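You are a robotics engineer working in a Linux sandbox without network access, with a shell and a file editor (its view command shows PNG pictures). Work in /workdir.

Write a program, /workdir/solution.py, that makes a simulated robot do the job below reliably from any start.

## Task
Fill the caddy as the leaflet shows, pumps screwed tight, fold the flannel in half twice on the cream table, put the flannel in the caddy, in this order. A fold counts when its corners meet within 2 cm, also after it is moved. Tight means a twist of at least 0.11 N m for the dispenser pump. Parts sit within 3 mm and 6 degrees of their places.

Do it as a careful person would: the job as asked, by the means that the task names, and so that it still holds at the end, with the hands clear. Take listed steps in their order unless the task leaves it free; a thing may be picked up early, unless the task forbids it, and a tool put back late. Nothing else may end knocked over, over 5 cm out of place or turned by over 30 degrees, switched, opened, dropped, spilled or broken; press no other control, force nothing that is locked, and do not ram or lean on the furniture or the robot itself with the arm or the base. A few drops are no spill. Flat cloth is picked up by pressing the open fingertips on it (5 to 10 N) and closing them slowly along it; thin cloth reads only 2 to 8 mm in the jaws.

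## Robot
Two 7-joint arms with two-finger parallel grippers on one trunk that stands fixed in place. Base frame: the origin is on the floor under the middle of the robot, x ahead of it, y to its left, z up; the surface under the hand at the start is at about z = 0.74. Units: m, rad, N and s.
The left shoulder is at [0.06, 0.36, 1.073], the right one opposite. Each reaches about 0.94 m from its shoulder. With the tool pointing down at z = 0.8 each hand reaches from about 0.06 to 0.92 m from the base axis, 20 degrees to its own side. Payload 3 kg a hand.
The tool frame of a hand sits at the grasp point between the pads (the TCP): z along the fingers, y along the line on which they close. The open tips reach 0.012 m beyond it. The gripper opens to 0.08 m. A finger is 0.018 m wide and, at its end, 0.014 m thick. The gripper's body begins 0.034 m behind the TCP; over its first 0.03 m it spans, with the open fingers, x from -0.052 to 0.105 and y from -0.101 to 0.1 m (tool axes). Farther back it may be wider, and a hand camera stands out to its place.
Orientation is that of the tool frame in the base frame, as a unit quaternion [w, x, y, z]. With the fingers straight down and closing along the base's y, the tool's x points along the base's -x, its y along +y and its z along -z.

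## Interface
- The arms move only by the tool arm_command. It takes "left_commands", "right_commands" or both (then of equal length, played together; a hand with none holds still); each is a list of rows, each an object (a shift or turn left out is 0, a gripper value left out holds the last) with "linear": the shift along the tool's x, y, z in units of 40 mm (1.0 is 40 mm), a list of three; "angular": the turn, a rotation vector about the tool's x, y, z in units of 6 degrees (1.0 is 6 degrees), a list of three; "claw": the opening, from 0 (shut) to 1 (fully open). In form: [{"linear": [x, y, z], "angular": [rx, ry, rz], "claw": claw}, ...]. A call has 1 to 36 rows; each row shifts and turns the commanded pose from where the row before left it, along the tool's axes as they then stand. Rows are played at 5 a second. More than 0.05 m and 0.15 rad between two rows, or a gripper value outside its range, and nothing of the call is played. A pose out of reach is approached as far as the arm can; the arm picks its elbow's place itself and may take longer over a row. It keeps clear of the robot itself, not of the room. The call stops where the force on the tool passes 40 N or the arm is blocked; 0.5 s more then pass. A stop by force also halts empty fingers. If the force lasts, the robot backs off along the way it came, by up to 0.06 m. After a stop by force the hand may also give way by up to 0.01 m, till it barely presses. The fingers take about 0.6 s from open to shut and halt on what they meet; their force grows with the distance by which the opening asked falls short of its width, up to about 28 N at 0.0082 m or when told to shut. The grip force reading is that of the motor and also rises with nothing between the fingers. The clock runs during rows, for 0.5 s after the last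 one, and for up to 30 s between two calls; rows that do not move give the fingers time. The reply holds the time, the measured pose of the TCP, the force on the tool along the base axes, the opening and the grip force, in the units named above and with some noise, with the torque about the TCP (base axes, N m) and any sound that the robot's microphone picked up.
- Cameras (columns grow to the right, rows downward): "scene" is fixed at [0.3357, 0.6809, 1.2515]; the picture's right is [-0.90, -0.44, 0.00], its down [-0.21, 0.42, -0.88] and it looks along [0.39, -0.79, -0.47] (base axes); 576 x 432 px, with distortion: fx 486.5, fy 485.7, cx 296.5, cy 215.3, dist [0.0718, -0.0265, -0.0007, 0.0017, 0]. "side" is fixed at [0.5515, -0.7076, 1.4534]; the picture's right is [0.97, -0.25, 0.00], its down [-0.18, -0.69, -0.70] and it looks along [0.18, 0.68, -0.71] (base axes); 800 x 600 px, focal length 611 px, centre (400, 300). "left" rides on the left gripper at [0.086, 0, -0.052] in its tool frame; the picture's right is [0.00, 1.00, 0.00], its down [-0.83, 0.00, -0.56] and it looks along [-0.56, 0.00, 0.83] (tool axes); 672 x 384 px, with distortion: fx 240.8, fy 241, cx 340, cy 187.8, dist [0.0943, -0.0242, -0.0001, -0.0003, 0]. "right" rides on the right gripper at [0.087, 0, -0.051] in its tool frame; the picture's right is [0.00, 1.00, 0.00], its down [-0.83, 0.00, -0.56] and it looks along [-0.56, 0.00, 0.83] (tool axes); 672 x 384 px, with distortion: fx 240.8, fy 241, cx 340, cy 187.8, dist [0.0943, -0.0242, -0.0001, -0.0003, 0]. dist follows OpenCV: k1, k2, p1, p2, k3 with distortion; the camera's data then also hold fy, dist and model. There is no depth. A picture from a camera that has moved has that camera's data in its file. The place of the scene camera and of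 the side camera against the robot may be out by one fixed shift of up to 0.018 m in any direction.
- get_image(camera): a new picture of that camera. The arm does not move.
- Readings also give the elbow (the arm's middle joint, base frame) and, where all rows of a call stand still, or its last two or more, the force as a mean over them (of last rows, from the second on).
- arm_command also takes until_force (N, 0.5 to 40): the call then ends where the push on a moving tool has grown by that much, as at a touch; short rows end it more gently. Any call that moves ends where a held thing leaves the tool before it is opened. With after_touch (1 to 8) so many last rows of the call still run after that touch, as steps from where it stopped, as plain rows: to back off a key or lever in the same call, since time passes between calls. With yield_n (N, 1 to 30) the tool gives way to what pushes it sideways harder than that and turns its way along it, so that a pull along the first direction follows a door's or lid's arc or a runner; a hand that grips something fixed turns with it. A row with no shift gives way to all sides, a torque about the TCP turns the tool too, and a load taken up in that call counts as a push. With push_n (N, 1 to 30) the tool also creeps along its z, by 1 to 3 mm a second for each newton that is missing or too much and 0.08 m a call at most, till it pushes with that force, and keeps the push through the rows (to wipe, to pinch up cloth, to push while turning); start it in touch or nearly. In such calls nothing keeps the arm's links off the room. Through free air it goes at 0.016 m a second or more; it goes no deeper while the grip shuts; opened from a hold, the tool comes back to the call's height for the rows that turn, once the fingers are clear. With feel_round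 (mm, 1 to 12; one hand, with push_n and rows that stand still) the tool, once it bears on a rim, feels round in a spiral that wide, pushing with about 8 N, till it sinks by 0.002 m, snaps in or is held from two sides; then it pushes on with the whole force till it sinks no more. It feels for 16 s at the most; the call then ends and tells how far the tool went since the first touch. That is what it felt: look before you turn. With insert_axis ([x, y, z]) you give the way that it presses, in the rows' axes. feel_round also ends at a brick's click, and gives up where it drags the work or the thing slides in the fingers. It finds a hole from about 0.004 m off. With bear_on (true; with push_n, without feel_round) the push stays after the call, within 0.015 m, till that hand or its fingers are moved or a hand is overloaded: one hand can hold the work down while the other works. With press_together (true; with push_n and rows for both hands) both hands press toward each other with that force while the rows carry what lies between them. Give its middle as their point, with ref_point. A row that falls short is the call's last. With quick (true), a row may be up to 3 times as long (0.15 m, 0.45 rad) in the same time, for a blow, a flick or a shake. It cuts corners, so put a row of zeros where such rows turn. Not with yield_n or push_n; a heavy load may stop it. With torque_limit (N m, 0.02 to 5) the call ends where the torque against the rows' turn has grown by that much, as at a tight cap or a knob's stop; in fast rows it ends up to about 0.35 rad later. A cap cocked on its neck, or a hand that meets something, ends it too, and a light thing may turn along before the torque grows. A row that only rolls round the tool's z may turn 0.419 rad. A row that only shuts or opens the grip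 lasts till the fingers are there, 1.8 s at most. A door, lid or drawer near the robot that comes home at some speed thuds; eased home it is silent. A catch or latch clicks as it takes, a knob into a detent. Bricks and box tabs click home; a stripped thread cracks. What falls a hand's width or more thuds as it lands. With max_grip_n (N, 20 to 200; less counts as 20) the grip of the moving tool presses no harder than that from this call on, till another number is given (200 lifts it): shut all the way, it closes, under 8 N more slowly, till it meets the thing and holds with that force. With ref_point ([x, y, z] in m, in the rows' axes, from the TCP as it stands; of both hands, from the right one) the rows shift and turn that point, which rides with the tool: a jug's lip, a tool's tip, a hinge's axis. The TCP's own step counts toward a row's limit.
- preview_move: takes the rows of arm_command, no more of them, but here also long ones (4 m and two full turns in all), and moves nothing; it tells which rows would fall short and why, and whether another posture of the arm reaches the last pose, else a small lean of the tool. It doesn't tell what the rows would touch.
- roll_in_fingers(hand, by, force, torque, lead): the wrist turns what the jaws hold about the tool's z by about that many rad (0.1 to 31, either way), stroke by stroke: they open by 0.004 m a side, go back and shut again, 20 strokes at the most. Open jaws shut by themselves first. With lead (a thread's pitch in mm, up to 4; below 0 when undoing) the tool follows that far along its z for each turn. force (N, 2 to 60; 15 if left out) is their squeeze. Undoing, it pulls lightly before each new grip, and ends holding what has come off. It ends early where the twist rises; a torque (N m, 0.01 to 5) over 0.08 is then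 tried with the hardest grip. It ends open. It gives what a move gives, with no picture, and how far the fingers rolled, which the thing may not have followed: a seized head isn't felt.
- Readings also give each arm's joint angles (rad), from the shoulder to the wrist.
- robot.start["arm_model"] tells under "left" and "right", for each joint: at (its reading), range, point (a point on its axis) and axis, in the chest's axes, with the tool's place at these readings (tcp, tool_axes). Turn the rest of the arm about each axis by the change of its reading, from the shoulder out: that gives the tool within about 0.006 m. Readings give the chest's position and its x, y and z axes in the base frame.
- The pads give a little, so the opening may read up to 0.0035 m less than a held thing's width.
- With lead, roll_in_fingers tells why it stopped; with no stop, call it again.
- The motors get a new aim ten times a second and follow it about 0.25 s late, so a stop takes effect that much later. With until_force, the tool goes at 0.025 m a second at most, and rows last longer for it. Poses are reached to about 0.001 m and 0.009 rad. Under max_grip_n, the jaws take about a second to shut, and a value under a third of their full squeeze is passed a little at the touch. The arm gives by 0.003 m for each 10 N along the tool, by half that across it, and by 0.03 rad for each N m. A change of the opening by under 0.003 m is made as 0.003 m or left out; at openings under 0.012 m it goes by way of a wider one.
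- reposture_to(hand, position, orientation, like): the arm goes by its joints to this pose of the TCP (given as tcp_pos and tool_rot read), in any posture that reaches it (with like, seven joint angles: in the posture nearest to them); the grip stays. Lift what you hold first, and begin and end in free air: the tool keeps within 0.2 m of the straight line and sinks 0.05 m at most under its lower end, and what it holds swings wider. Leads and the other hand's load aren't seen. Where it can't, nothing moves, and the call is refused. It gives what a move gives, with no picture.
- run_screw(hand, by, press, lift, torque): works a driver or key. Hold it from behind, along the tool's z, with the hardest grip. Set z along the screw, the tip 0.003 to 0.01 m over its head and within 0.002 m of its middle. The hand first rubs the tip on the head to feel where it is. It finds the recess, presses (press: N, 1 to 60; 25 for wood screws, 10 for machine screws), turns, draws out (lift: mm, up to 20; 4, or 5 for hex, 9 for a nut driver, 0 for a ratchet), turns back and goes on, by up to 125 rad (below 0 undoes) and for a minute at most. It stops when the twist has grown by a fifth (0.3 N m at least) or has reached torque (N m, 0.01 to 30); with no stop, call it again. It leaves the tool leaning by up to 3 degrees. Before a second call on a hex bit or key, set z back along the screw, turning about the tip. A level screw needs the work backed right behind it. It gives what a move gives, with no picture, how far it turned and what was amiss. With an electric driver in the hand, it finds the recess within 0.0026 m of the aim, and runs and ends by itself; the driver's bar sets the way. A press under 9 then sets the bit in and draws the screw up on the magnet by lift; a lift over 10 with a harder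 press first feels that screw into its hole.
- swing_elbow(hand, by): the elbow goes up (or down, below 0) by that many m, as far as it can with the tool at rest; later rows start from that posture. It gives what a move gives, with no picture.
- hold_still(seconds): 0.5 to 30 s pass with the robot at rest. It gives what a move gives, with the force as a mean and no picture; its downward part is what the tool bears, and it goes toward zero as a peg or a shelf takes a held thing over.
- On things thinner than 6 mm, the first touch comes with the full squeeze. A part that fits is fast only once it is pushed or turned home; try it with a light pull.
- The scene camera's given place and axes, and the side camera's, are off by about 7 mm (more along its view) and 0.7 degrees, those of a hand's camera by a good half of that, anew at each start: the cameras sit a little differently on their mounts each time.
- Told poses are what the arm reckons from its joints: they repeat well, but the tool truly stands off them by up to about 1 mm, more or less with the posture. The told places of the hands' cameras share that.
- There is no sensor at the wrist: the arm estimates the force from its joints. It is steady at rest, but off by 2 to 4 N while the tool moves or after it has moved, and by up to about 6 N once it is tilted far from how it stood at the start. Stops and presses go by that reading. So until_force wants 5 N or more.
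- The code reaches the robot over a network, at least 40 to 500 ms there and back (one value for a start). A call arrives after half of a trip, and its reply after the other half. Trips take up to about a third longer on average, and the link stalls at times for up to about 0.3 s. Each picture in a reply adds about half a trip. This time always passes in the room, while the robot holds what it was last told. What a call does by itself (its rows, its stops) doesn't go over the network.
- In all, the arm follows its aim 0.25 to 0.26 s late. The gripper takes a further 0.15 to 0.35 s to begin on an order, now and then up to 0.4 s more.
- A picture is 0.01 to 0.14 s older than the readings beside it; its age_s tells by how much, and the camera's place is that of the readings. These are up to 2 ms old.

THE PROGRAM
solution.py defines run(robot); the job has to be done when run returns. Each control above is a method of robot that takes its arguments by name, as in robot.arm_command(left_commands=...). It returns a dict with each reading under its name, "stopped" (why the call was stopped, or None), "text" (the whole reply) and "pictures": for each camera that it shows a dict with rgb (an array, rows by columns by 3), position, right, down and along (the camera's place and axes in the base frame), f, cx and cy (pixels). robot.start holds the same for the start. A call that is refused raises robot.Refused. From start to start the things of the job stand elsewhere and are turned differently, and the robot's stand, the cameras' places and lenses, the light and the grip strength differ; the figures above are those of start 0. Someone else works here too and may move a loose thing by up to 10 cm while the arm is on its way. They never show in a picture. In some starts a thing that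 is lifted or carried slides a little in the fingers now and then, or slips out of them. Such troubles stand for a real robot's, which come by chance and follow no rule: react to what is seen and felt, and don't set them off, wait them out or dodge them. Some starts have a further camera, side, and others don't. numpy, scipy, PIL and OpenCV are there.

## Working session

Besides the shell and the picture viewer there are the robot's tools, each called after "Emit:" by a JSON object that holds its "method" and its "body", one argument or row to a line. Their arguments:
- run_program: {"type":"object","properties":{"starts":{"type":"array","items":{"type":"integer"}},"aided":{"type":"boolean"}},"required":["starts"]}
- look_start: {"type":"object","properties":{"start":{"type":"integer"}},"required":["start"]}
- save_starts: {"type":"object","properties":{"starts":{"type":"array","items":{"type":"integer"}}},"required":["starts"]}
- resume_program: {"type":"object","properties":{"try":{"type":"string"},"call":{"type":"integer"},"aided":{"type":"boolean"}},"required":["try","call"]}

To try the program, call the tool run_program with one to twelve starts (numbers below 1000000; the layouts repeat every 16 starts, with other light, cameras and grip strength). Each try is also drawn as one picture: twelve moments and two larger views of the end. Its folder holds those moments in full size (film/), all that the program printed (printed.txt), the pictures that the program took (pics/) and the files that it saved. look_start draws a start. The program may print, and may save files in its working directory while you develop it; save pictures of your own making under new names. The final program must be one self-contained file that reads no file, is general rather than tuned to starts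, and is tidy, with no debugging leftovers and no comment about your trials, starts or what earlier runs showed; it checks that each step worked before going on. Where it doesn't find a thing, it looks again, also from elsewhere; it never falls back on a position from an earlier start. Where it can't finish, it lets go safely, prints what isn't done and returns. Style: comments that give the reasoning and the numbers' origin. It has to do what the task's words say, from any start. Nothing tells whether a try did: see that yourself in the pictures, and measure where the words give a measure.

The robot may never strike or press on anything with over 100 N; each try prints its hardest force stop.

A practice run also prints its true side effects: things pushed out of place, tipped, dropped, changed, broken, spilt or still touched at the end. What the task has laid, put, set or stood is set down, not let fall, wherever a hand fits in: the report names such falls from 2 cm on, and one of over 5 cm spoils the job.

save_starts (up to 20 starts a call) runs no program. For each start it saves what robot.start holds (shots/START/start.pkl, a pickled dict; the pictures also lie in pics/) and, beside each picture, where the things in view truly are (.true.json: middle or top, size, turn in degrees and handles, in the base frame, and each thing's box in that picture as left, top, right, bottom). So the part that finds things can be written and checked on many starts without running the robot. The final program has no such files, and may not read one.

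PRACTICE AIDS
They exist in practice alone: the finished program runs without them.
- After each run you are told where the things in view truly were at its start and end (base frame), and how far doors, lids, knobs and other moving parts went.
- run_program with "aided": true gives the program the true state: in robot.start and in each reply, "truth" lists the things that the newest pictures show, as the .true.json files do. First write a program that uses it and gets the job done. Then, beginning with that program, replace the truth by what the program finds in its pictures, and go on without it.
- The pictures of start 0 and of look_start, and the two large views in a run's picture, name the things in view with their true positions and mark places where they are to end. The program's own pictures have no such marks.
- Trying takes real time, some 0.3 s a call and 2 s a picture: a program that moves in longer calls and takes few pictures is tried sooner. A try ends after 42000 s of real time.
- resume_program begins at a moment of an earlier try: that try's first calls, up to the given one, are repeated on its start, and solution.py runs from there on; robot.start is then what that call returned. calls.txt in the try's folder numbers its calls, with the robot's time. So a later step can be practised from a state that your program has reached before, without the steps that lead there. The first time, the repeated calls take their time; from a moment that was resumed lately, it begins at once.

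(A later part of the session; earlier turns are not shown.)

View /workdir/v/a.png

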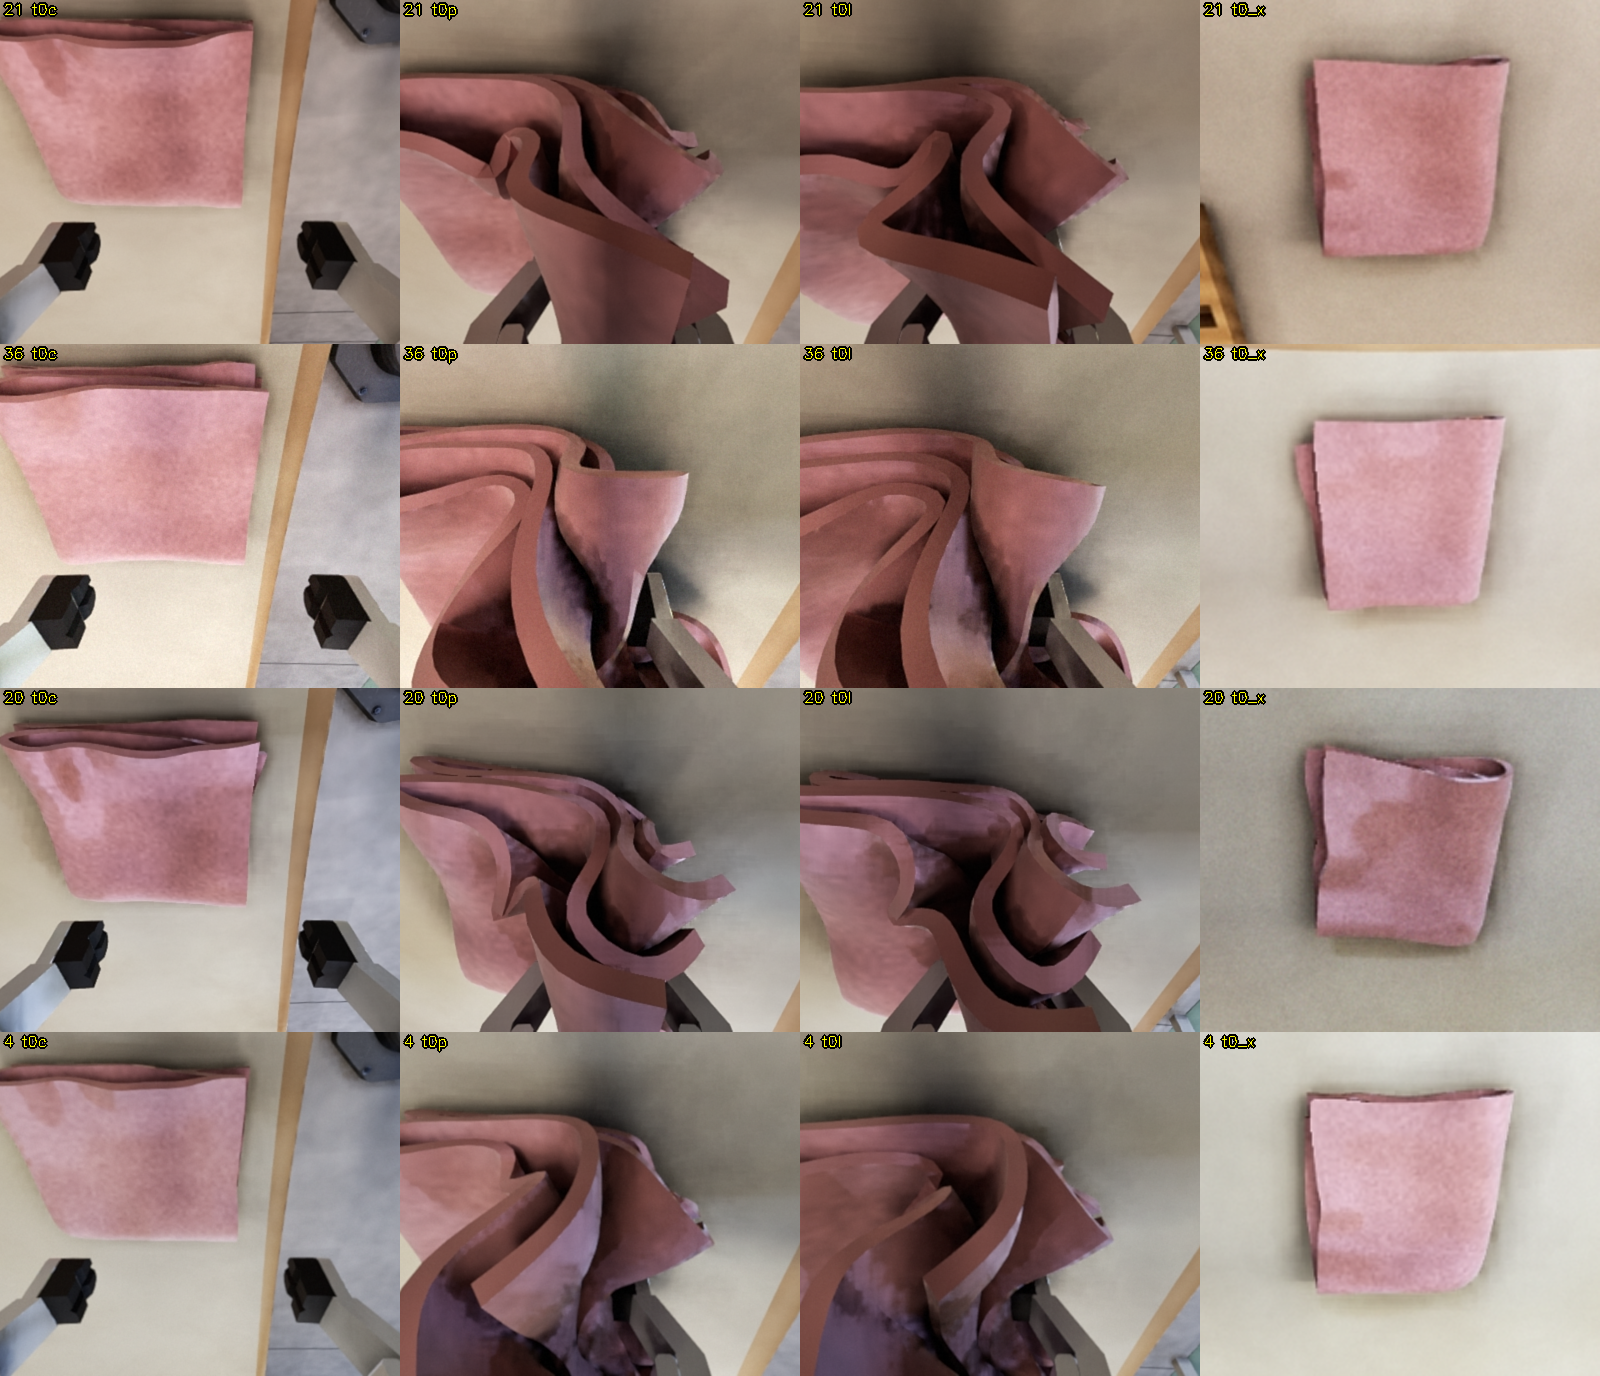

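```bash
cd /workdir; for f in dev/e{5,6,7,8,9,10,11,12,13,14,15}.py; do echo "== $f $(stat -c %y $f | cut -c1-16)"; grep -E '^(#|def )|"""' $f | cut -c1-170; done; ls -ld --time-style=long-iso runs/*_start0 runs/*_start4 | awk '{print $6,$7,$8}' | tr '\n' ';'
```

```text
== dev/e5.py 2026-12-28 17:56
def cloth_exp(b,var):
def st(b,*names):
def pump_exp(b,var):
def drag_exp(b,var):
def run(robot):
== dev/e6.py 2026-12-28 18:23
def view(target,yaw,tilt,dist,roll=0):
def fit(h,p,yaw,toward=None):
def zt(R): return 0.74+0.012*-R[2,2]+0.009*abs(R[2,0])+0.0015
def top(b,tag,both=False):
def survey(b):
def pinch1(b,h,g,yaw,op=0.04,dz=0,toward=None):
def bring(b,m):
def spread(b,c):
def both(x,z,half,lean=0): return [([x,YC+half,z],down(-90,lean,-10)),([x,YC-half,z],down(90,lean,10))]
def fold1(b,c,var):
def fold2(b,c,var):
def carry(b,c,var):
def gaps(c): return np.round(sorted(np.linalg.norm(c[i]-c[j])*1000 for i in range(4) for j in range(i))).astype(int).tolist()
def run(robot):
== dev/e7.py 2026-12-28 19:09
def look(S,h,tag): S.tag=tag; return h.look()
def park(A): return Pose([0.5,-0.3,1.03],tool(30))
def over(S,A,tag,xy=(0.66,0.11)):
def jaw(xy,z,inward,side,lean=0):
def tipz(op,lean,under):
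def pinch(S,A,spots,V,under=0.0015,tag=None):
    """spots: hand -> (hem point, inward heading, side)"""
def release(S,A,inward,op,anchor):
def bring(S,A,k):
def take(S,A,c,V,tag):
def pair(A,x,z,half,lean=0,y=YC,a=0):
def go2(A,*stages,**kw): return A.move({h:[s[h] for s in stages] for h in A.hands},**kw)
def spread(S,A,V,Rl):
def fold1(S,A,V,Rl):
def fold2(S,A,k):
def carry(S,A,k):
def gaps(c): return np.round(sorted(np.linalg.norm((c[i]-c[j])[:2])*1000 for i in range(4) for j in range(i))).astype(int).tolist()
def run(robot):
== dev/e8.py 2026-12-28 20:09
def look(h,tag): S.tag=tag; return h.look()
def park(h): return Pose([0.5,-0.3,1.03],tool(30)) if h.name=='right' else Pose([0.5,0.36,1.03],tool(0))
def overview(A,tag,y=YC,height=LAYER):
def calibrate(A):
def jaw(xy,z,inward,side,lean=0): return Pose(at(xy,z),tool(inward-90*side,lean,inward))
def edge_pinch(A,spots,op,anchor,layers,gap=0.003,lean_end=None,under=None):
def release(A,inward,op,anchor=1,n=4):
def bring(A,o):
def hem(o):
def take(A,l,r,tag,clean):
def pair(A,x,z,half,lean=0,y=YC,a=0):
def go2(A,*stages,**kw): return A.move({h:[s[h] for s in stages] for h in A.hands},**kw)
def spread(A,l,r,tag):
def fl_(shot,a,b,default):
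def fold1(A,l,r):
def fold2(A,o):
def carry(A,o,cad):
def gaps(c): return np.round(sorted(np.linalg.norm((c[i]-c[j])[:2])*1000 for i in range(4) for j in range(i))).astype(int).tolist()
def run(robot):
== dev/e9.py 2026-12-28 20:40
def look(h,tag): S.tag=tag; return h.look()
def park(h): return Pose([0.5,-0.3,1.03],tool(30)) if h.name=='right' else Pose([0.5,0.36,1.03],tool(0))
def overview(A,tag,y=YC,height=LAYER):
def calibrate(A):
def jaw(xy,z,inward,side,lean=0): return Pose(at(xy,z),tool(inward-90*side,lean,inward))
def edge_pinch(A,spots,op,anchor,layers,delta,gap=0.009,tag=None):
def release(A,inward,op,anchor=1,n=4):
def bring(A,o):
def hem(o):
def take(A,l,r,tag,clean):
def pair(A,x,z,half,lean=0,y=YC,a=0):
def go2(A,*stages,**kw): return A.move({h:[s[h] for s in stages] for h in A.hands},**kw)
def spread(A,l,r,tag):
def fl_(shot,a,b,default):
def fold1(A,l,r):
def fold2(A,o):
def carry(A,o,cad):
def gaps(c): return np.round(sorted(np.linalg.norm((c[i]-c[j])[:2])*1000 for i in range(4) for j in range(i))).astype(int).tolist()
def run(robot):
== dev/e10.py 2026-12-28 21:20
def look(h,tag): S.tag=tag; return h.look()
def park(h): return Pose([0.5,-0.3,1.03],tool(30)) if h.name=='right' else Pose([0.5,0.36,1.03],tool(0))
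def overview(A,tag,y=YC,height=LAYER):
def calibrate(A):
def jaw(xy,z,inward,side,lean=0): return Pose(at(xy,z),tool(inward-90*side,lean,inward))
def edge_pinch(A,spots,op,anchor,layers,delta,gap=0.009,tag=None,cap=20):
def release(A,inward,op,anchor=1,n=4):
def bring(A,o):
def hem(o):
def take(A,l,r,tag,clean):
def pair(A,x,z,half,lean=0,y=YC,a=0):
def go2(A,*stages,**kw): return A.move({h:[s[h] for s in stages] for h in A.hands},**kw)
def spread(A,l,r,tag):
def fl_(shot,a,b,default):
def fold1(A,l,r):
def fold2(A,o):
def carry(A,o,cad):
def gaps(c): return np.round(sorted(np.linalg.norm((c[i]-c[j])[:2])*1000 for i in range(4) for j in range(i))).astype(int).tolist()
def run(robot):
== dev/e11.py 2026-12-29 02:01
def truth(tag):
def run(robot):
== dev/e12.py 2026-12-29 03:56
# ---- carry trials on the table
def gaps(c): return np.round(sorted(np.linalg.norm((c[i]-c[j])[:2])*1000 for i in range(4) for j in range(i))).astype(int).tolist()
def look(h,tag): S.tag=tag; return h.look()
def state(F,tag):
def release(A,R,final,tilt3,W=0.07):
def trial(A,F,o,yaw,tag,mode,d=0.07,op=0.078,z=0.768,tilt=14,reach=0.09):
def stroke(A,F,o,yaw,tag,z,shift):
def jog(A,F,o,yaw,tag,shift):
def run(robot):
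== dev/e13.py 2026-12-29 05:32
# ---- carry trials from a resumed folded state
def top(A,F,o,yaw,tag,u=0.07,v=0.07,turn=0,op=0.08,push=14,z0=0.757,side=-1,shut=0.0,rows=10):
def run(robot):
== dev/e14.py 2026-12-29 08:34
# ---- cloth trials: mirrored second fold, carry by the bend
def gaps(c): return np.round(sorted(np.linalg.norm((c[i]-c[j])[:2])*1000 for i in range(4) for j in range(i))).astype(int).tolist()
def look(h,tag): S.tag=tag; return h.look()
def state(F,tag):
def take_hem(self, left, right):
def first_fold(self, left, right):
def second_fold(self, outline):
def by_bend(A,F,o,yaw,tag,opening,path,depth=0.065):
def run(robot):
== dev/e15.py 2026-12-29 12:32
# ---- cloth trials: slack, carry on the table
def gaps(c): return np.round(sorted(np.linalg.norm((c[i]-c[j])[:2])*1000 for i in range(4) for j in range(i))).astype(int).tolist()
def look(h,tag): S.tag=tag; return h.look()
def state(F,tag):
def lc(*a,f=lower_corner): r=f(*a); log('  lower corner',r); S.cloth('  '); return r
def near(A,F,outline,inward,tag,depth=0.058,path=0):
def run(robot):
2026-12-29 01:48 runs/002_start0;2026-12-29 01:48 runs/004_start0;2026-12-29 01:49 runs/005_start0;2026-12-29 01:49 runs/005_start4;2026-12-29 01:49 runs/006_start0;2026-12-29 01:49 runs/006_start4;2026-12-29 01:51 runs/007_start0;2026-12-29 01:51 runs/007_start4;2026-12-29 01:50 runs/008_start0;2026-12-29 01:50 runs/008_start4;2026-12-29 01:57 runs/009_start0;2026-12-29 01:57 runs/009_start4;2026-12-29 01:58 runs/010_start0;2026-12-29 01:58 runs/010_start4;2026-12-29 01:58 runs/011_start0;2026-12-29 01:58 runs/011_start4;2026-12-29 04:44 runs/018_start0;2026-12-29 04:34 runs/018_start4;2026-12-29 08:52 runs/023_start0;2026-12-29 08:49 runs/023_start4;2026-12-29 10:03 runs/024_start0;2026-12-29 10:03 runs/024_start4;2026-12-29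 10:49 runs/025_start0;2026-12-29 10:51 runs/025_start4;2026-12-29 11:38 runs/026_start0;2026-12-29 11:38 runs/026_start4;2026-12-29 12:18 runs/027_start0;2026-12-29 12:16 runs/027_start4;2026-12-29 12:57 runs/028_start0;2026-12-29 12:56 runs/028_start4;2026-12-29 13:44 runs/029_start0;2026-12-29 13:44 runs/029_start4;
```

```bash
cd /workdir; cat src/10_geometry.py | sed -n 1,109p; sed -n 1,158p src/20_things.py
```

```text
# ---------------------------------------------------------------------------------------------
# Geometry. Lengths are in m; headings, yaws and leans are in degrees.
# ---------------------------------------------------------------------------------------------
TABLE = 0.74
UP = np.array([0.0, 0.0, 1.0])


def unit(v):
    return np.asarray(v, float) / np.linalg.norm(v)


def heading(v):
    return math.degrees(math.atan2(v[1], v[0]))


def towards(angle):
    return np.array([math.cos(math.radians(angle)), math.sin(math.radians(angle))])


def wrap(angle, period=360.0):
    return (angle + period / 2) % period - period / 2


def at(xy, z):
    return np.array([xy[0], xy[1], z])


def dist(a, b):
    return float(np.linalg.norm(np.subtract(a, b)))


def rotation(vector):
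    return Rotation.from_rotvec(vector).as_matrix()


def rotvec(matrix):
    return Rotation.from_matrix(matrix).as_rotvec()


def yawed(angle):
    (c, s) = towards(angle)
    return np.array([[c, -s, 0.0], [s, c, 0.0], [0.0, 0.0, 1.0]])


def tipped(lean, toward):
    """The turn that swings a thing's lower end by `lean` toward the heading `toward`."""
    return rotation(at(towards(toward - 90), 0.0) * math.radians(lean))


def tool(yaw=0.0, lean=0.0, toward=None):
    """Fingers down, the hand's camera looking along `yaw`; then the fingers lean `toward`."""
    return tipped(lean, yaw if toward is None else toward) @ yawed(yaw) @ np.diag([-1.0, 1.0, -1.0])


def box_corners(low, high):
    return np.array(list(itertools.product(*zip(low, high))), float)


class Pose:
    """A place and an orientation."""

    def __init__(self, p, R):
        self.p, self.R = np.array(p, float), np.array(R, float)

    @classmethod
    def standing(cls, x, y, yaw, z=TABLE):
        return cls([x, y, z], yawed(yaw))

    def __matmul__(self, other):
        return Pose(self.points(other.p), self.R @ other.R)

    def points(self, local):
        return np.asarray(local, float) @ self.R.T + self.p

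    def local(self, points):
        return (np.asarray(points, float) - self.p) @ self.R

    def inverse(self):
        return Pose(-self.p @ self.R, self.R.T)

    def shifted(self, by):
        return Pose(self.p + by, self.R)

    def raised_to(self, z):
        return Pose(at(self.p, z), self.R)

    def turned(self, angle):
        return Pose(self.p, self.R @ yawed(angle))

    def nudged(self, step):
        """Shifted by step[:3] and turned by step[3:] (rad), both along its own axes."""
        return self @ Pose(step[:3], rotation(step[3:]))

    def between(self, other, share):
        return Pose(self.p + (other.p - self.p) * share,
                    self.R @ rotation(rotvec(self.R.T @ other.R) * share))

    def angle_to(self, other):
        return math.degrees(np.linalg.norm(rotvec(self.R.T @ other.R)))

    @property
    def xy(self):
        return self.p[:2]

    @property
    def yaw(self):
        return heading(self.R[:, 0])


# ---------------------------------------------------------------------------------------------
# The things, as measured. Each has its origin in the middle of its underside, z up.
# ---------------------------------------------------------------------------------------------
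# Mixes of red, green and blue in which a thing is darker than what lies round it. Wood has 0.55 as
# much blue as red in light and in shade, so NOT_WOOD is zero all over it. The other three are about
# zero on all that is grey, so that shadows, gloss and lettering make no edges.
GREY, ANY_CHANGE, NOT_WOOD = np.ones(3) / 3, np.zeros(3), np.array([-0.55, 0.0, 1.0])
NOT_PURPLE, NOT_BLUE, NOT_GREEN = np.array([[-0.8, 2.0, -1.2], [1.0, 0.0, -0.9], [2.0, -2.2, 0.3]])


def rectangle(length, width, x=0.0, y=0.0):
    return np.array([[1, -1], [1, 1], [-1, 1], [-1, -1]]) * [length / 2, width / 2] + [x, y]


def circle(diameter):
    """Twenty corners; 1.008 sets the sides as far inside the circle as the corners are outside."""
    return np.array([towards(a) for a in range(0, 360, 18)]) * diameter / 2 * 1.008


def shell(low, high, pitch=0.011):
    """Points all over the surface of a box."""
    steps = [np.linspace(a, b, 1 + math.ceil((b - a) / pitch)) for a, b in zip(low, high)]
    grid = np.stack(np.meshgrid(*steps), -1).reshape(-1, 3)
    return grid[((grid == low) | (grid == high)).any(1)]


class Prism:
    """An upright convex piece. Its edges are looked for in the colour mix `dark_in`, if any."""

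    def __init__(self, polygon, bottom, top, dark_in=None, rounding=0.0):
        self.dark_in, self.rounding = dark_in, rounding
        self.corners = np.array([at(p, z) for z in (bottom, top) for p in polygon])
        self.low, self.high = self.corners.min(0), self.corners.max(0)
        sides = [at(unit([d[1], -d[0]]), 0.0) for d in np.roll(polygon, -1, axis=0) - polygon]
        self.normals = np.array(sides + [UP, -UP])
        self.offsets = (self.corners @ self.normals.T).max(0)
        self.edges = []
        for k, side in enumerate(sides):
            after = (k + 1) % len(sides)
            inward = -rounding * (side + sides[k - 1]), -rounding * (side + sides[after])
            low = [at(polygon[i], bottom + rounding) + d for i, d in zip((k, after), inward)]
            high = [at(polygon[i], top - rounding) + d for i, d in zip((k, after), inward)]
            self.edges += [(*low, side, -UP), (*high, side, UP), (low[0], high[0], side, sides[k - 1])]

    def contour(self, eye):
        """Its edges that stand against the background as seen from `eye`: (from, to, outward, mix)."""
        found = []
        for a, b, one, other in self.edges if self.dark_in is not None else ():
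            sight = eye - (a + b) / 2
            if (one @ sight > 0) != (other @ sight > 0):
                out = unit(np.cross(b - a, sight))
                out *= np.sign(out @ (one + other))
                found.append((a + out * self.rounding, b + out * self.rounding, out, self.dark_in))
        return found

    def core(self):
        """Points inside it, well off its faces."""
        size = self.high - self.low
        inset = np.minimum(0.2 * size, 0.012)
        steps = [np.linspace(a, b, max(4, round(length / 0.025)))
                 for a, b, length in zip(self.low + inset, self.high - inset, size)]
        return np.array(list(itertools.product(*steps)))

    def gap(self, points):
        """How near these points come to it, at the least."""
        return (points @ self.normals.T - self.offsets).max(1).min()

    def hides(self, points, eye, margin):
        """Which of the sight lines from these points to `eye` pass within `margin` of it."""
        slopes = (eye - points) @ self.normals.T + 1e-12
        shares = (self.offsets + margin - points @ self.normals.T) / slopes
        return np.where(slopes < 0, shares, 0.0).max(1) < np.where(slopes > 0, shares, 1.0).min(1)


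class Body:
    """A shape: `prisms` as seen (the first has its colour), `openings` in its top, `solids` as felt.

    It is the same again after a turn by `symmetry` about its z, and is gripped at one of the
    heights `grips` on that axis.
    """

    def __init__(self, name, colour, prisms, symmetry=360.0, grips=(), openings=(), solids=None):
        self.name, self.colour, self.symmetry, self.grips = name, colour, symmetry, grips
        self.prisms, self.openings, self.solids = prisms, openings, solids or prisms
        self.corners = np.vstack([prism.corners for prism in prisms])
        self.size = prisms[0].high - prisms[0].low
        self.middle = prisms[0].corners.mean(0)
        self.skin = np.vstack([shell(prism.low, prism.high) for prism in prisms])
        coloured = [prism for prism in prisms if prism.dark_in is prisms[0].dark_in]
        self.coloured = np.vstack([prism.corners for prism in coloured])
        self.core = np.vstack([prism.core() for prism in coloured])
        self.telling = 32 * len(coloured)     # so many points of the core have to be in sight

    def rims(self):
        """The edges of the openings: going outward from the top face, it gets darker."""
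        top = self.corners[:, 2].max()
        for polygon in self.openings:
            for a, b in zip(polygon, np.roll(polygon, -1, axis=0)):
                yield at(a, top), at(b, top), at(unit([a[1] - b[1], b[0] - a[0]]), 0.0), -GREY


# The caddy's x runs from the pockets to the tray; -y is its front, with the hand wash's pocket.
POCKET_X, POCKET_Y, TRAY_X = -0.0966, 0.0677, 0.031
FLOOR, RIM = 0.006, 0.030
WALLS = [rectangle(0.26, 0.006, 0.0, -0.095), rectangle(0.26, 0.006, 0.0, 0.095),
         rectangle(0.006, 0.196, 0.127), rectangle(0.009, 0.196, -0.1255), rectangle(0.0104, 0.196, -0.0672),
         rectangle(0.0485, 0.0304, POCKET_X, -0.0283), rectangle(0.0485, 0.0304, POCKET_X, 0.0283)]
CADDY = Body('caddy', 'wood', [Prism(rectangle(0.26, 0.196), 0.0, RIM, NOT_WOOD)],
             openings=[rectangle(0.186, 0.184, TRAY_X), rectangle(0.0485, 0.0262, POCKET_X),
                       rectangle(0.0485, 0.0485, POCKET_X, POCKET_Y),
                       rectangle(0.0485, 0.0485, POCKET_X, -POCKET_Y)],
             solids=[Prism(rectangle(0.26, 0.196), 0.0, FLOOR)] + [Prism(wall, 0.0, RIM) for wall in WALLS])
SOAP = Body('soap', 'purple', [Prism(rectangle(0.046, 0.024), 0.0, 0.062, NOT_PURPLE, 0.004)], 180.0,
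            (0.046, 0.053, 0.016))
NECK_TOP = 0.098
LOTION, WASH = (
    Body(name, colour, [Prism(rectangle(0.046, 0.046), 0.0, 0.084, mix, 0.003), Prism(circle(0.024), 0.084, NECK_TOP)],
         90.0, (0.072, 0.078), [circle(0.017)])
    for name, colour, mix in (('hand lotion', 'blue', NOT_BLUE), ('hand wash', 'green', NOT_GREEN)))
HOLDER = Body('pump holder', 'wood', [Prism(rectangle(0.11, 0.06), 0.0, 0.075, NOT_WOOD)], 180.0)
# A pump's origin is the underside of its collar; the spout points along -y. Its prisms are the
# head, the spout, its nozzle, the stem, the chrome collar and the dip tube.
COLLAR, TUBE = 0.031, 0.062
LOOSE, TIGHT = NECK_TOP - 0.003, NECK_TOP - 0.012     # the collar's height on its bottle
PUMP = Body('pump', 'black', [
    Prism(circle(0.0195), 0.031, 0.0425, GREY, 0.0005),
    Prism(rectangle(0.0058, 0.025, 0.0, -0.0125), 0.0345, 0.0402, GREY, 0.0025),
    Prism(rectangle(0.005, 0.007, 0.0, -0.0255), 0.0325, 0.0385, GREY, 0.002),
    Prism(circle(0.008), 0.018, 0.031, GREY), Prism(circle(COLLAR), 0.0, 0.018, ANY_CHANGE),
    Prism(circle(0.0055), -TUBE, 0.0, ANY_CHANGE)], grips=(0.0155,))


class Thing:
    """A body and where it is; its pose is None while that isn't known."""

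    def __init__(self, body, pose=None):
        self.body, self.pose = body, pose

    @property
    def middle(self):
        return self.pose.points(self.body.middle)

    @property
    def upright(self):
        return abs(self.pose.R[2, 2]) > 0.98

    def under(self, point):
        return all(np.abs(self.pose.local(point)[:2]) < self.body.size[:2] / 2)

    def gap(self, points):
        local = self.pose.local(points)
        return min(solid.gap(local) for solid in self.body.solids)

    def hides(self, points, eye, margin=0.0015):
        local, eye = self.pose.local(points), self.pose.local(eye)
        return np.any([solid.hides(local, eye, margin) for solid in self.body.solids], axis=0)
```

View /workdir/start0/pics/000_scene.png

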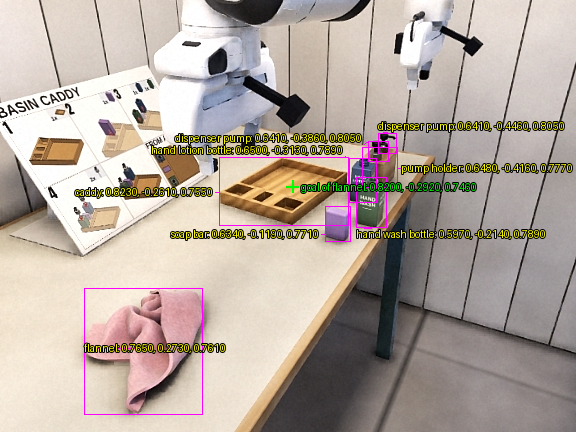

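```bash
cd /workdir; cat dev/e13.py | head -40; grep -n "def stroke" -A14 dev/e12.py; cat src/30_pictures.py; grep -n 'fold' runs/028_start0/log.txt | head; grep -n '"cream table"' -A12 shots/0/pics/*right*.true.json | head -30
```

```text
# ---- carry trials from a resumed folded state
MOUNTS={32:{'right': [-0.00414, 0.00159, -0.00414, -0.00306, 0.0012, 0.00397], 'left': [0.0003, -0.0001, -0.00955, 0.00346, -0.00384, -0.00511]},
20:{'right': [-0.00053, -0.00399, 0.00198, -0.00737, 0.00127, 0.00364], 'left': [-8e-05, 0.00032, 0.00327, -0.00875, -0.0123, 0.00317]},
4:{'right': [0.00363, -0.00032, -0.00228, -0.00293, 0.00378, -5e-05], 'left': [-0.00147, -0.00273, 0.00108, -0.0027, 0.01164, 0.0031]}}
def top(A,F,o,yaw,tag,u=0.07,v=0.07,turn=0,op=0.08,push=14,z0=0.757,side=-1,shut=0.0,rows=10):
    R=A.right; corner=o.points[o.farthest(yaw-135)]; p=corner+towards(yaw)*u+towards(yaw+90)*v
    pose=jaw(p,z0+TIP,yaw+turn,side); R.travel(pose.raised_to(0.82),op); R.move(pose,speed=0.05,settle=1)
    A.call('arm_command',right_commands=[{}]*6,push_n=push); log('  pressed',R.force,R.pose.p[2]-TIP); zp=R.pose.p[2]
    A.call('arm_command',right_commands=[{'claw':w/WIDE,'linear':[0.005*(-1)**k,0,0]} for k,w in enumerate(list(np.linspace(op,0.02,rows+1)[1:])+[0,0,0])],push_n=push)
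    log('  shut',R.force,R.pose.p[2]-TIP,R.width,A.stopped); look(R,tag+'s'); S.cloth('  shut')
    R.move(R.pose.shifted(UP*0.03),speed=0.06,settle=1); look(R,tag+'p'); log('  pinched',R.width,S.thing('flannel')[0])
    end=p+np.array([0.68,0.07])-o.middle; off=o.middle-p; far=end+off*1.6
    R.move(R.pose.raised_to(0.92),Pose(at(far+[0,-0.03],0.92),pose.R),Pose(at(far,0.9),pose.R),speed=0.13,settle=2); look(R,tag+'h'); log('  hanging',R.width,R.pose.p,S.thing('flannel')[0])
    R.move(Pose(at(far,0.82+np.linalg.norm(off)),pose.R),Pose(at(end,0.79),pose.R),Pose(at(end,zp+0.004),pose.R),speed=0.06,settle=1,pressing=True); look(R,tag+'l'); S.cloth('  laid')
    ws=np.linspace(R.width,WIDE,9)[1:]
    A.play({R:[R.aim.shifted(UP*0.0003*(k%2)) for k in range(10)]},[*ws,None,None],pressing=True); look(R,tag+'o'); S.cloth('  opened')
    R.move(R.aim.shifted(UP*0.06),speed=0.08)
def run(robot):
    import os
    globals()['S']=Spy(robot); st=dict(robot.start)
    if 'arm_model' not in st: st['arm_model']={h:{'point':[[0,0,0],[0.06,s*0.36,0]]} for h,s in(('left',1),('right',-1))}; S.start=st
    A=Arms(S); sc=Scene(A.right); F=Folding(A,sc); t0=time.time(); k=start_number(); batch=int(os.path.basename(os.getcwd())[:3])
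    for h in A.hands: h.mount[:]=MOUNTS[k][h.name]
    F.folds=2; F.last_y=0.07; fn,kw=PLAN[batch]; log(batch,fn.__name__,kw)
    try:
        o,yaw,g=state(F,'fold')
        try: fn(A,F,o,yaw,'t0',**kw)
        except Trouble as e: log('  !',e); F.put_down()
        state(F,'t0_x')
    except Exception as e: log(traceback.format_exc()); print('EXC',str(e)[:80])
    print(round(time.time()-t0),time.strftime('%X'))
37:def stroke(A,F,o,yaw,tag,z,shift):
38-    R=A.right; corner=o.points[o.farthest(yaw-135)]; p=corner+towards(yaw)*0.03+towards(yaw+90)*0.045
39-    pose=Pose(at(p,z+TIP),tool(yaw+90)); R.travel(pose.raised_to(0.8),0.0); R.move(pose,speed=0.04,settle=2,pressing=True); log('  pressed',R.force,R.pose.p[2]-TIP); look(R,tag+'p'); S.cloth('  pressed')
40-    R.move(pose.shifted(at(towards(yaw-90)*shift,0)),speed=0.02,settle=2,pressing=True); look(R,tag+'l'); S.cloth('  stroked'); R.move(R.aim.shifted(UP*0.05),speed=0.08)
41-def jog(A,F,o,yaw,tag,shift):
42-    R=A.right; corner=o.points[o.farthest(yaw-135)]; p=corner+towards(yaw)*0.035+towards(yaw-90)*0.018
43-    pose=Pose(at(p,TABLE+0.002+TIP),tool(yaw+90)); R.travel(pose.raised_to(0.8),0.02); R.move(pose,speed=0.06,settle=1)
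44-    R.move(pose.shifted(at(towards(yaw+90)*(0.009+shift),0)),speed=0.02,settle=2); look(R,tag+'l'); S.cloth('  jogged'); R.move(pose,pose.shifted(UP*0.05),speed=0.08)
45-VARIANTS={'n7lo':dict(mode='near'),'n7hi':dict(mode='near',z=0.784,tilt=0),'r7lo':dict(mode='right'),'diag':dict(mode='diag'),
46-          'n7drag':dict(mode='near',reach=0.125),'n7op':dict(mode='near',op=0.067)}
47-def run(robot):
48-    S_=globals()['S']=Spy(robot); A=Arms(S); sc=Scene(A.right); F=Folding(A,sc); t0=time.time(); k=STARTS.index(start_number())
49-    try:
50-        A.left.travel(REST['left']); sc.calibrate(); sc.calibrate_by_caddy(A.left); pickle.dump({'right':A.right.mount,'left':A.left.mount},open('mounts.pkl','wb'))
51-        sc.load=[Thing(SOAP,Pose.standing(0.7,-0.3,0))]
# ---------------------------------------------------------------------------------------------
# Pictures
# ---------------------------------------------------------------------------------------------
# Colours are judged against the cream table in the same picture, which takes out exposure and
# colour cast: (log red/green, log blue/green) gives a hue (from, to) and a least strength.
HUES = {'wood': (-85, -25, 0.18), 'pink': (-12, 70, 0.11), 'purple': (36, 88, 0.16),
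        'blue': (94, 150, 0.15), 'green': (165, 245, 0.09)}
# Where things may be: the table top inside its wooden rim (x from, x to, y from, y to).
TOP = (0.578, 1.25, -0.648, 0.608)


def blobs(mask, least):
    """The connected parts of a mask with at least so many pixels, largest first."""
    _, labels, stats, _ = cv2.connectedComponentsWithStats(mask.astype(np.uint8), connectivity=4)
    order = 1 + np.argsort(-stats[1:, cv2.CC_STAT_AREA])
    return [labels == k for k in order if stats[k, cv2.CC_STAT_AREA] >= least]


def grown(mask, pixels):
    size = 2 * abs(pixels) + 1
    disc = cv2.getStructuringElement(cv2.MORPH_ELLIPSE, (size, size))
    return (cv2.dilate if pixels > 0 else cv2.erode)(mask.astype(np.uint8), disc) > 0


def pick(image, uv):
    return image[np.round(uv[:, 1]).astype(int), np.round(uv[:, 0]).astype(int)]


def sample(image, uv):
    uv = np.clip(uv, -10.0, 2000.0).astype(np.float32)
    flat = uv.reshape(-1, 1, 2) if uv.ndim == 2 else uv
    values = cv2.remap(image, flat[..., 0], flat[..., 1], cv2.INTER_LINEAR)
    return values.reshape(uv.shape[:-1] + image.shape[2:])


class Shot:
    """A hand camera's picture. `mount` is that camera's offset from its told place (see nudged)."""

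    def __init__(self, picture, hand, opening, mount, cream=None):
        self.rgb = np.asarray(picture['rgb'])[..., :3].astype(np.float32)
        self.size = self.rgb.shape[:2]
        axes = np.array([picture['right'], picture['down'], picture['along']], float).T
        self.told = Pose(picture['position'], Rotation.from_matrix(axes).as_matrix())
        self.focal = np.array([picture['f'], picture.get('fy', picture['f'])], float)
        self.centre = np.array([picture['cx'], picture['cy']], float)
        self.dist = np.array(picture.get('dist', np.zeros(5)), float)
        self.hand, self.opening = hand, opening
        self.remount(mount)
        self.fingers = self.finger_mask()
        self.judge_colours(cream)

    def remount(self, mount):
        self.camera = self.told.nudged(np.asarray(mount, float))

    def project(self, points, camera=None):
        c = (camera or self.camera).local(points)
        # Points far outside the view are kept outside: the lens's polynomial would fold them back.
        depth = np.maximum(c[..., 2], 0.4 * np.hypot(c[..., 0], c[..., 1]) + 1e-6)
        x, y = c[..., 0] / depth, c[..., 1] / depth
        k1, k2, p1, p2, k3 = self.dist
        r2 = np.minimum(x * x + y * y, 3.0)
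        g = 1 + r2 * (k1 + r2 * (k2 + r2 * k3))
        return np.stack([x * g + 2 * p1 * x * y + p2 * (r2 + 2 * x * x),
                         y * g + p1 * (r2 + 2 * y * y) + 2 * p2 * x * y], -1) * self.focal + self.centre

    def on_level(self, uv, z):
        """Where the sight lines through these pixels meet the height z."""
        matrix = np.array([[self.focal[0], 0, self.centre[0]], [0, self.focal[1], self.centre[1]], [0, 0, 1]])
        flat = cv2.undistortPoints(np.asarray(uv, float).reshape(-1, 1, 2), matrix, self.dist)[:, 0]
        rays = np.c_[flat, np.ones(len(flat))] @ self.camera.R.T
        along = (z - self.camera.p[2]) / np.minimum(rays[:, 2], -1e-3)
        return (self.camera.p + rays * along[:, None]).reshape(np.shape(uv)[:-1] + (3,))

    def inside(self, uv, margin=2):
        return ((uv >= margin) & (uv < np.array(self.size[::-1]) - 1 - margin)).all(-1)

    def outline(self, points):
        """The mask of the convex body with these corners."""
        points = np.asarray(points, float)
        if len(points) <= 8:
            # Midpoints too, since the lens bends long edges.
            points = ((points[:, None] + points[None]) / 2).reshape(-1, 3)
        mask = np.zeros(self.size, np.uint8)
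        hull = cv2.convexHull(np.round(self.project(points) * 16).astype(np.int32))
        cv2.fillConvexPoly(mask, hull, 1, shift=4)
        return mask > 0

    def finger_mask(self):
        """Pads and the links behind them, which splay outward."""
        mask = np.zeros(self.size, bool)
        for side in (-1, 1):
            y = self.opening / 2
            pad = box_corners([-0.009, y + 0.001, -0.012], [0.009, y + 0.015, 0.012])
            link = np.vstack([box_corners([-0.009, y + 0.005, -0.012], [0.009, y + 0.016, 0.008]),
                              box_corners([-0.012, y + 0.006, -0.045], [0.014, y + 0.03, -0.03])])
            for part in (pad, link):
                mask |= self.outline(self.hand.points(part * [1, side, 1]))
        return grown(mask, 3)

    def judge_colours(self, earlier):
        xs, ys = np.meshgrid(np.arange(0.59, 1.0, 0.006), np.arange(TOP[2], TOP[3], 0.006))
        uv = self.project(np.stack([xs, ys, 0 * xs + TABLE], -1).reshape(-1, 3))
        uv = uv[self.inside(uv)].astype(int)
        uv = uv[~self.fingers[uv[:, 1], uv[:, 0]]]
        seen = self.rgb[uv[:, 1], uv[:, 0]] if len(uv) > 50 else self.rgb.reshape(-1, 3)
        if earlier is not None:
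            # A camera keeps its colour cast, so an earlier picture tells which tints can be table.
            like = np.ptp(np.log((seen + 4) / (earlier + 4)), axis=1) < 0.11
            seen = seen[like] if like.sum() > 30 else seen
        # In this mix the table is lighter than bottles, wood and even the sheen of the flannel.
        mix = seen @ [-0.5, 1.0, 0.0]
        low, high = np.percentile(mix, [75, 97])
        cream = np.median(seen[(mix >= low) & (mix <= high)], axis=0)
        # Where the table is burnt out, only its dimmer parts show its true tint.
        dimmer = seen[(mix > 0.7 * high) & (seen.max(1) < 250)]
        self.cream = cream = np.median(dimmer, axis=0) if cream.max() >= 250 and len(dimmer) > 15 else cream
        self.tone = self.rgb / cream
        # Blue is the last to burn out; a lighter pixel is judged against the table as it looks when that light.
        smooth = cv2.GaussianBlur(self.rgb, (0, 0), 0.8)
        logs = np.log((smooth + 4) / (np.minimum(cream * np.maximum(smooth[..., 2:] / cream[2], 1.0), 255.0) + 4))
        red, blue = logs[..., 0] - logs[..., 1], logs[..., 2] - logs[..., 1]
        light, strength, hue = logs[..., 1], np.hypot(red, blue), np.degrees(np.arctan2(blue, red))
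        self.masks = {colour: ((hue - start) % 360 < end - start) & (strength > least)
                      for colour, (start, end, least) in HUES.items()}
        self.masks.update(black=(light < -1.25) & (strength < 0.28), cream=(light > -0.3) & (strength < 0.08))

    def mask(self, colour):
        return self.masks[colour] & ~self.fingers

    def table_mask(self, margin=0.0):
        """The pixels that look at the table top, or at most `margin` past its edge."""
        rows, columns = np.mgrid[0:self.size[0]:4, 0:self.size[1]:4]
        ground = self.on_level(np.stack([columns + 1.5, rows + 1.5], -1), TABLE)
        within = ((ground[..., :2] + margin > TOP[::2]) & (ground[..., :2] - margin < TOP[1::2])).all(-1)
        return cv2.resize(within.astype(np.uint8), self.size[::-1], interpolation=cv2.INTER_NEAREST) > 0

    def from_above(self, image, low, high, z, cell):
        """The picture redrawn as a map of the level z: rows run along x, columns along y."""
        xs, ys = np.meshgrid(np.arange(low[0], high[0], cell), np.arange(low[1], high[1], cell), indexing='ij')
        return sample(image.astype(np.float32), self.project(np.stack([xs, ys, 0 * xs + z], -1)))


31:fold1 cloth [[0.616, 0.271, 0.743], [0.617, 0.257, 0.749], [0.613, -0.009, 0.747], [0.61, -0.004, 0.743]] open 0.52 top 0.766 #62 t=112.8
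37:#79 shot fold left
38:fold cloth [[0.611, -0.006, 0.765], [0.62, -0.021, 0.756], [0.612, -0.013, 0.748], [0.609, -0.007, 0.743]] open 0.27 top 0.783 #79 t=138.2
39:STATE fold [[2, 1], [10, -15], [2, -6]] z [22, 13, 5] gap 18 yaw 5 sides [0.142 0.149] [0.673 0.056] t 138.2
1:{"time_s": 0.0, "things": [{"name": "caddy", "centre": [0.823, -0.261, 0.755], "size": [0.26, 0.196, 0.03], "yaw": -95.0, "tilt": 0, "foot_top_z": [0.74, 0.77], "box": [310, 192, 472, 285]}, {"name": "hand wash bottle", "centre": [0.597, -0.214, 0.789], "size": [0.046, 0.046, 0.098], "yaw": -89.0, "tilt": 0, "foot_top_z": [0.74, 0.838], "box": [407, 107, 473, 167]}, {"name": "hand lotion bottle", "centre": [0.65, -0.313, 0.789], "size": [0.046, 0.046, 0.098], "yaw": -86.0, "tilt": 0, "foot_top_z": [0.74, 0.838], "box": [338, 144, 375, 203]}, {"name": "soap bar", "centre": [0.634, -0.119, 0.771], "size": [0.046, 0.024, 0.062], "yaw": -3.0, "tilt": 0, "foot_top_z": [0.74, 0.802], "box": [474, 132, 527, 181]}, {"name": "dispenser pump", "centre": [0.641, -0.386, 0.805], "size": [0.032, 0.046, 0.105], "yaw": -90.0, "tilt": 0, "foot_top_z": [0.753, 0.858], "box": [286, 173, 312, 210]}, {"name": "dispenser pump", "centre": [0.641, -0.446, 0.805], "size": [0.032, 0.046, 0.105], "yaw": -90.0, "tilt": 0, "foot_top_z": [0.753, 0.858], "box": [234, 173, 267, 210]}, {"name": "flannel", "centre": [0.765, 0.273, 0.761], "corners": [[0.864, 0.297, 0.744], [0.692, 0.39, 0.743], [0.717, 0.223, 0.758], [0.808, 0.173, 0.743]], "top_z": 0.798, "own_corners": [[0.864, 0.297, 0.744], [0.808, 0.173, 0.743], [0.818, 0.22, 0.769], [0.692, 0.39, 0.743]], "lies_open": 0.31, "box": [627, 204, 700, 258]}, {"name": "cream table", "top": [0.915, -0.02, 0.74], "size": [1.28, 0.7], "yaw": -90.0}, {"name": "caddy", "top": [0.82, -0.292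, 0.746], "size": [0.186, 0.184], "yaw": -95.0}, {"name": "pump holder", "centre": [0.648, -0.416, 0.777], "size": [0.11, 0.06, 0.075], "yaw": -90.0, "tilt": 0, "foot_top_z": [0.74, 0.815], "box": [228, 138, 324, 201]}]}
```

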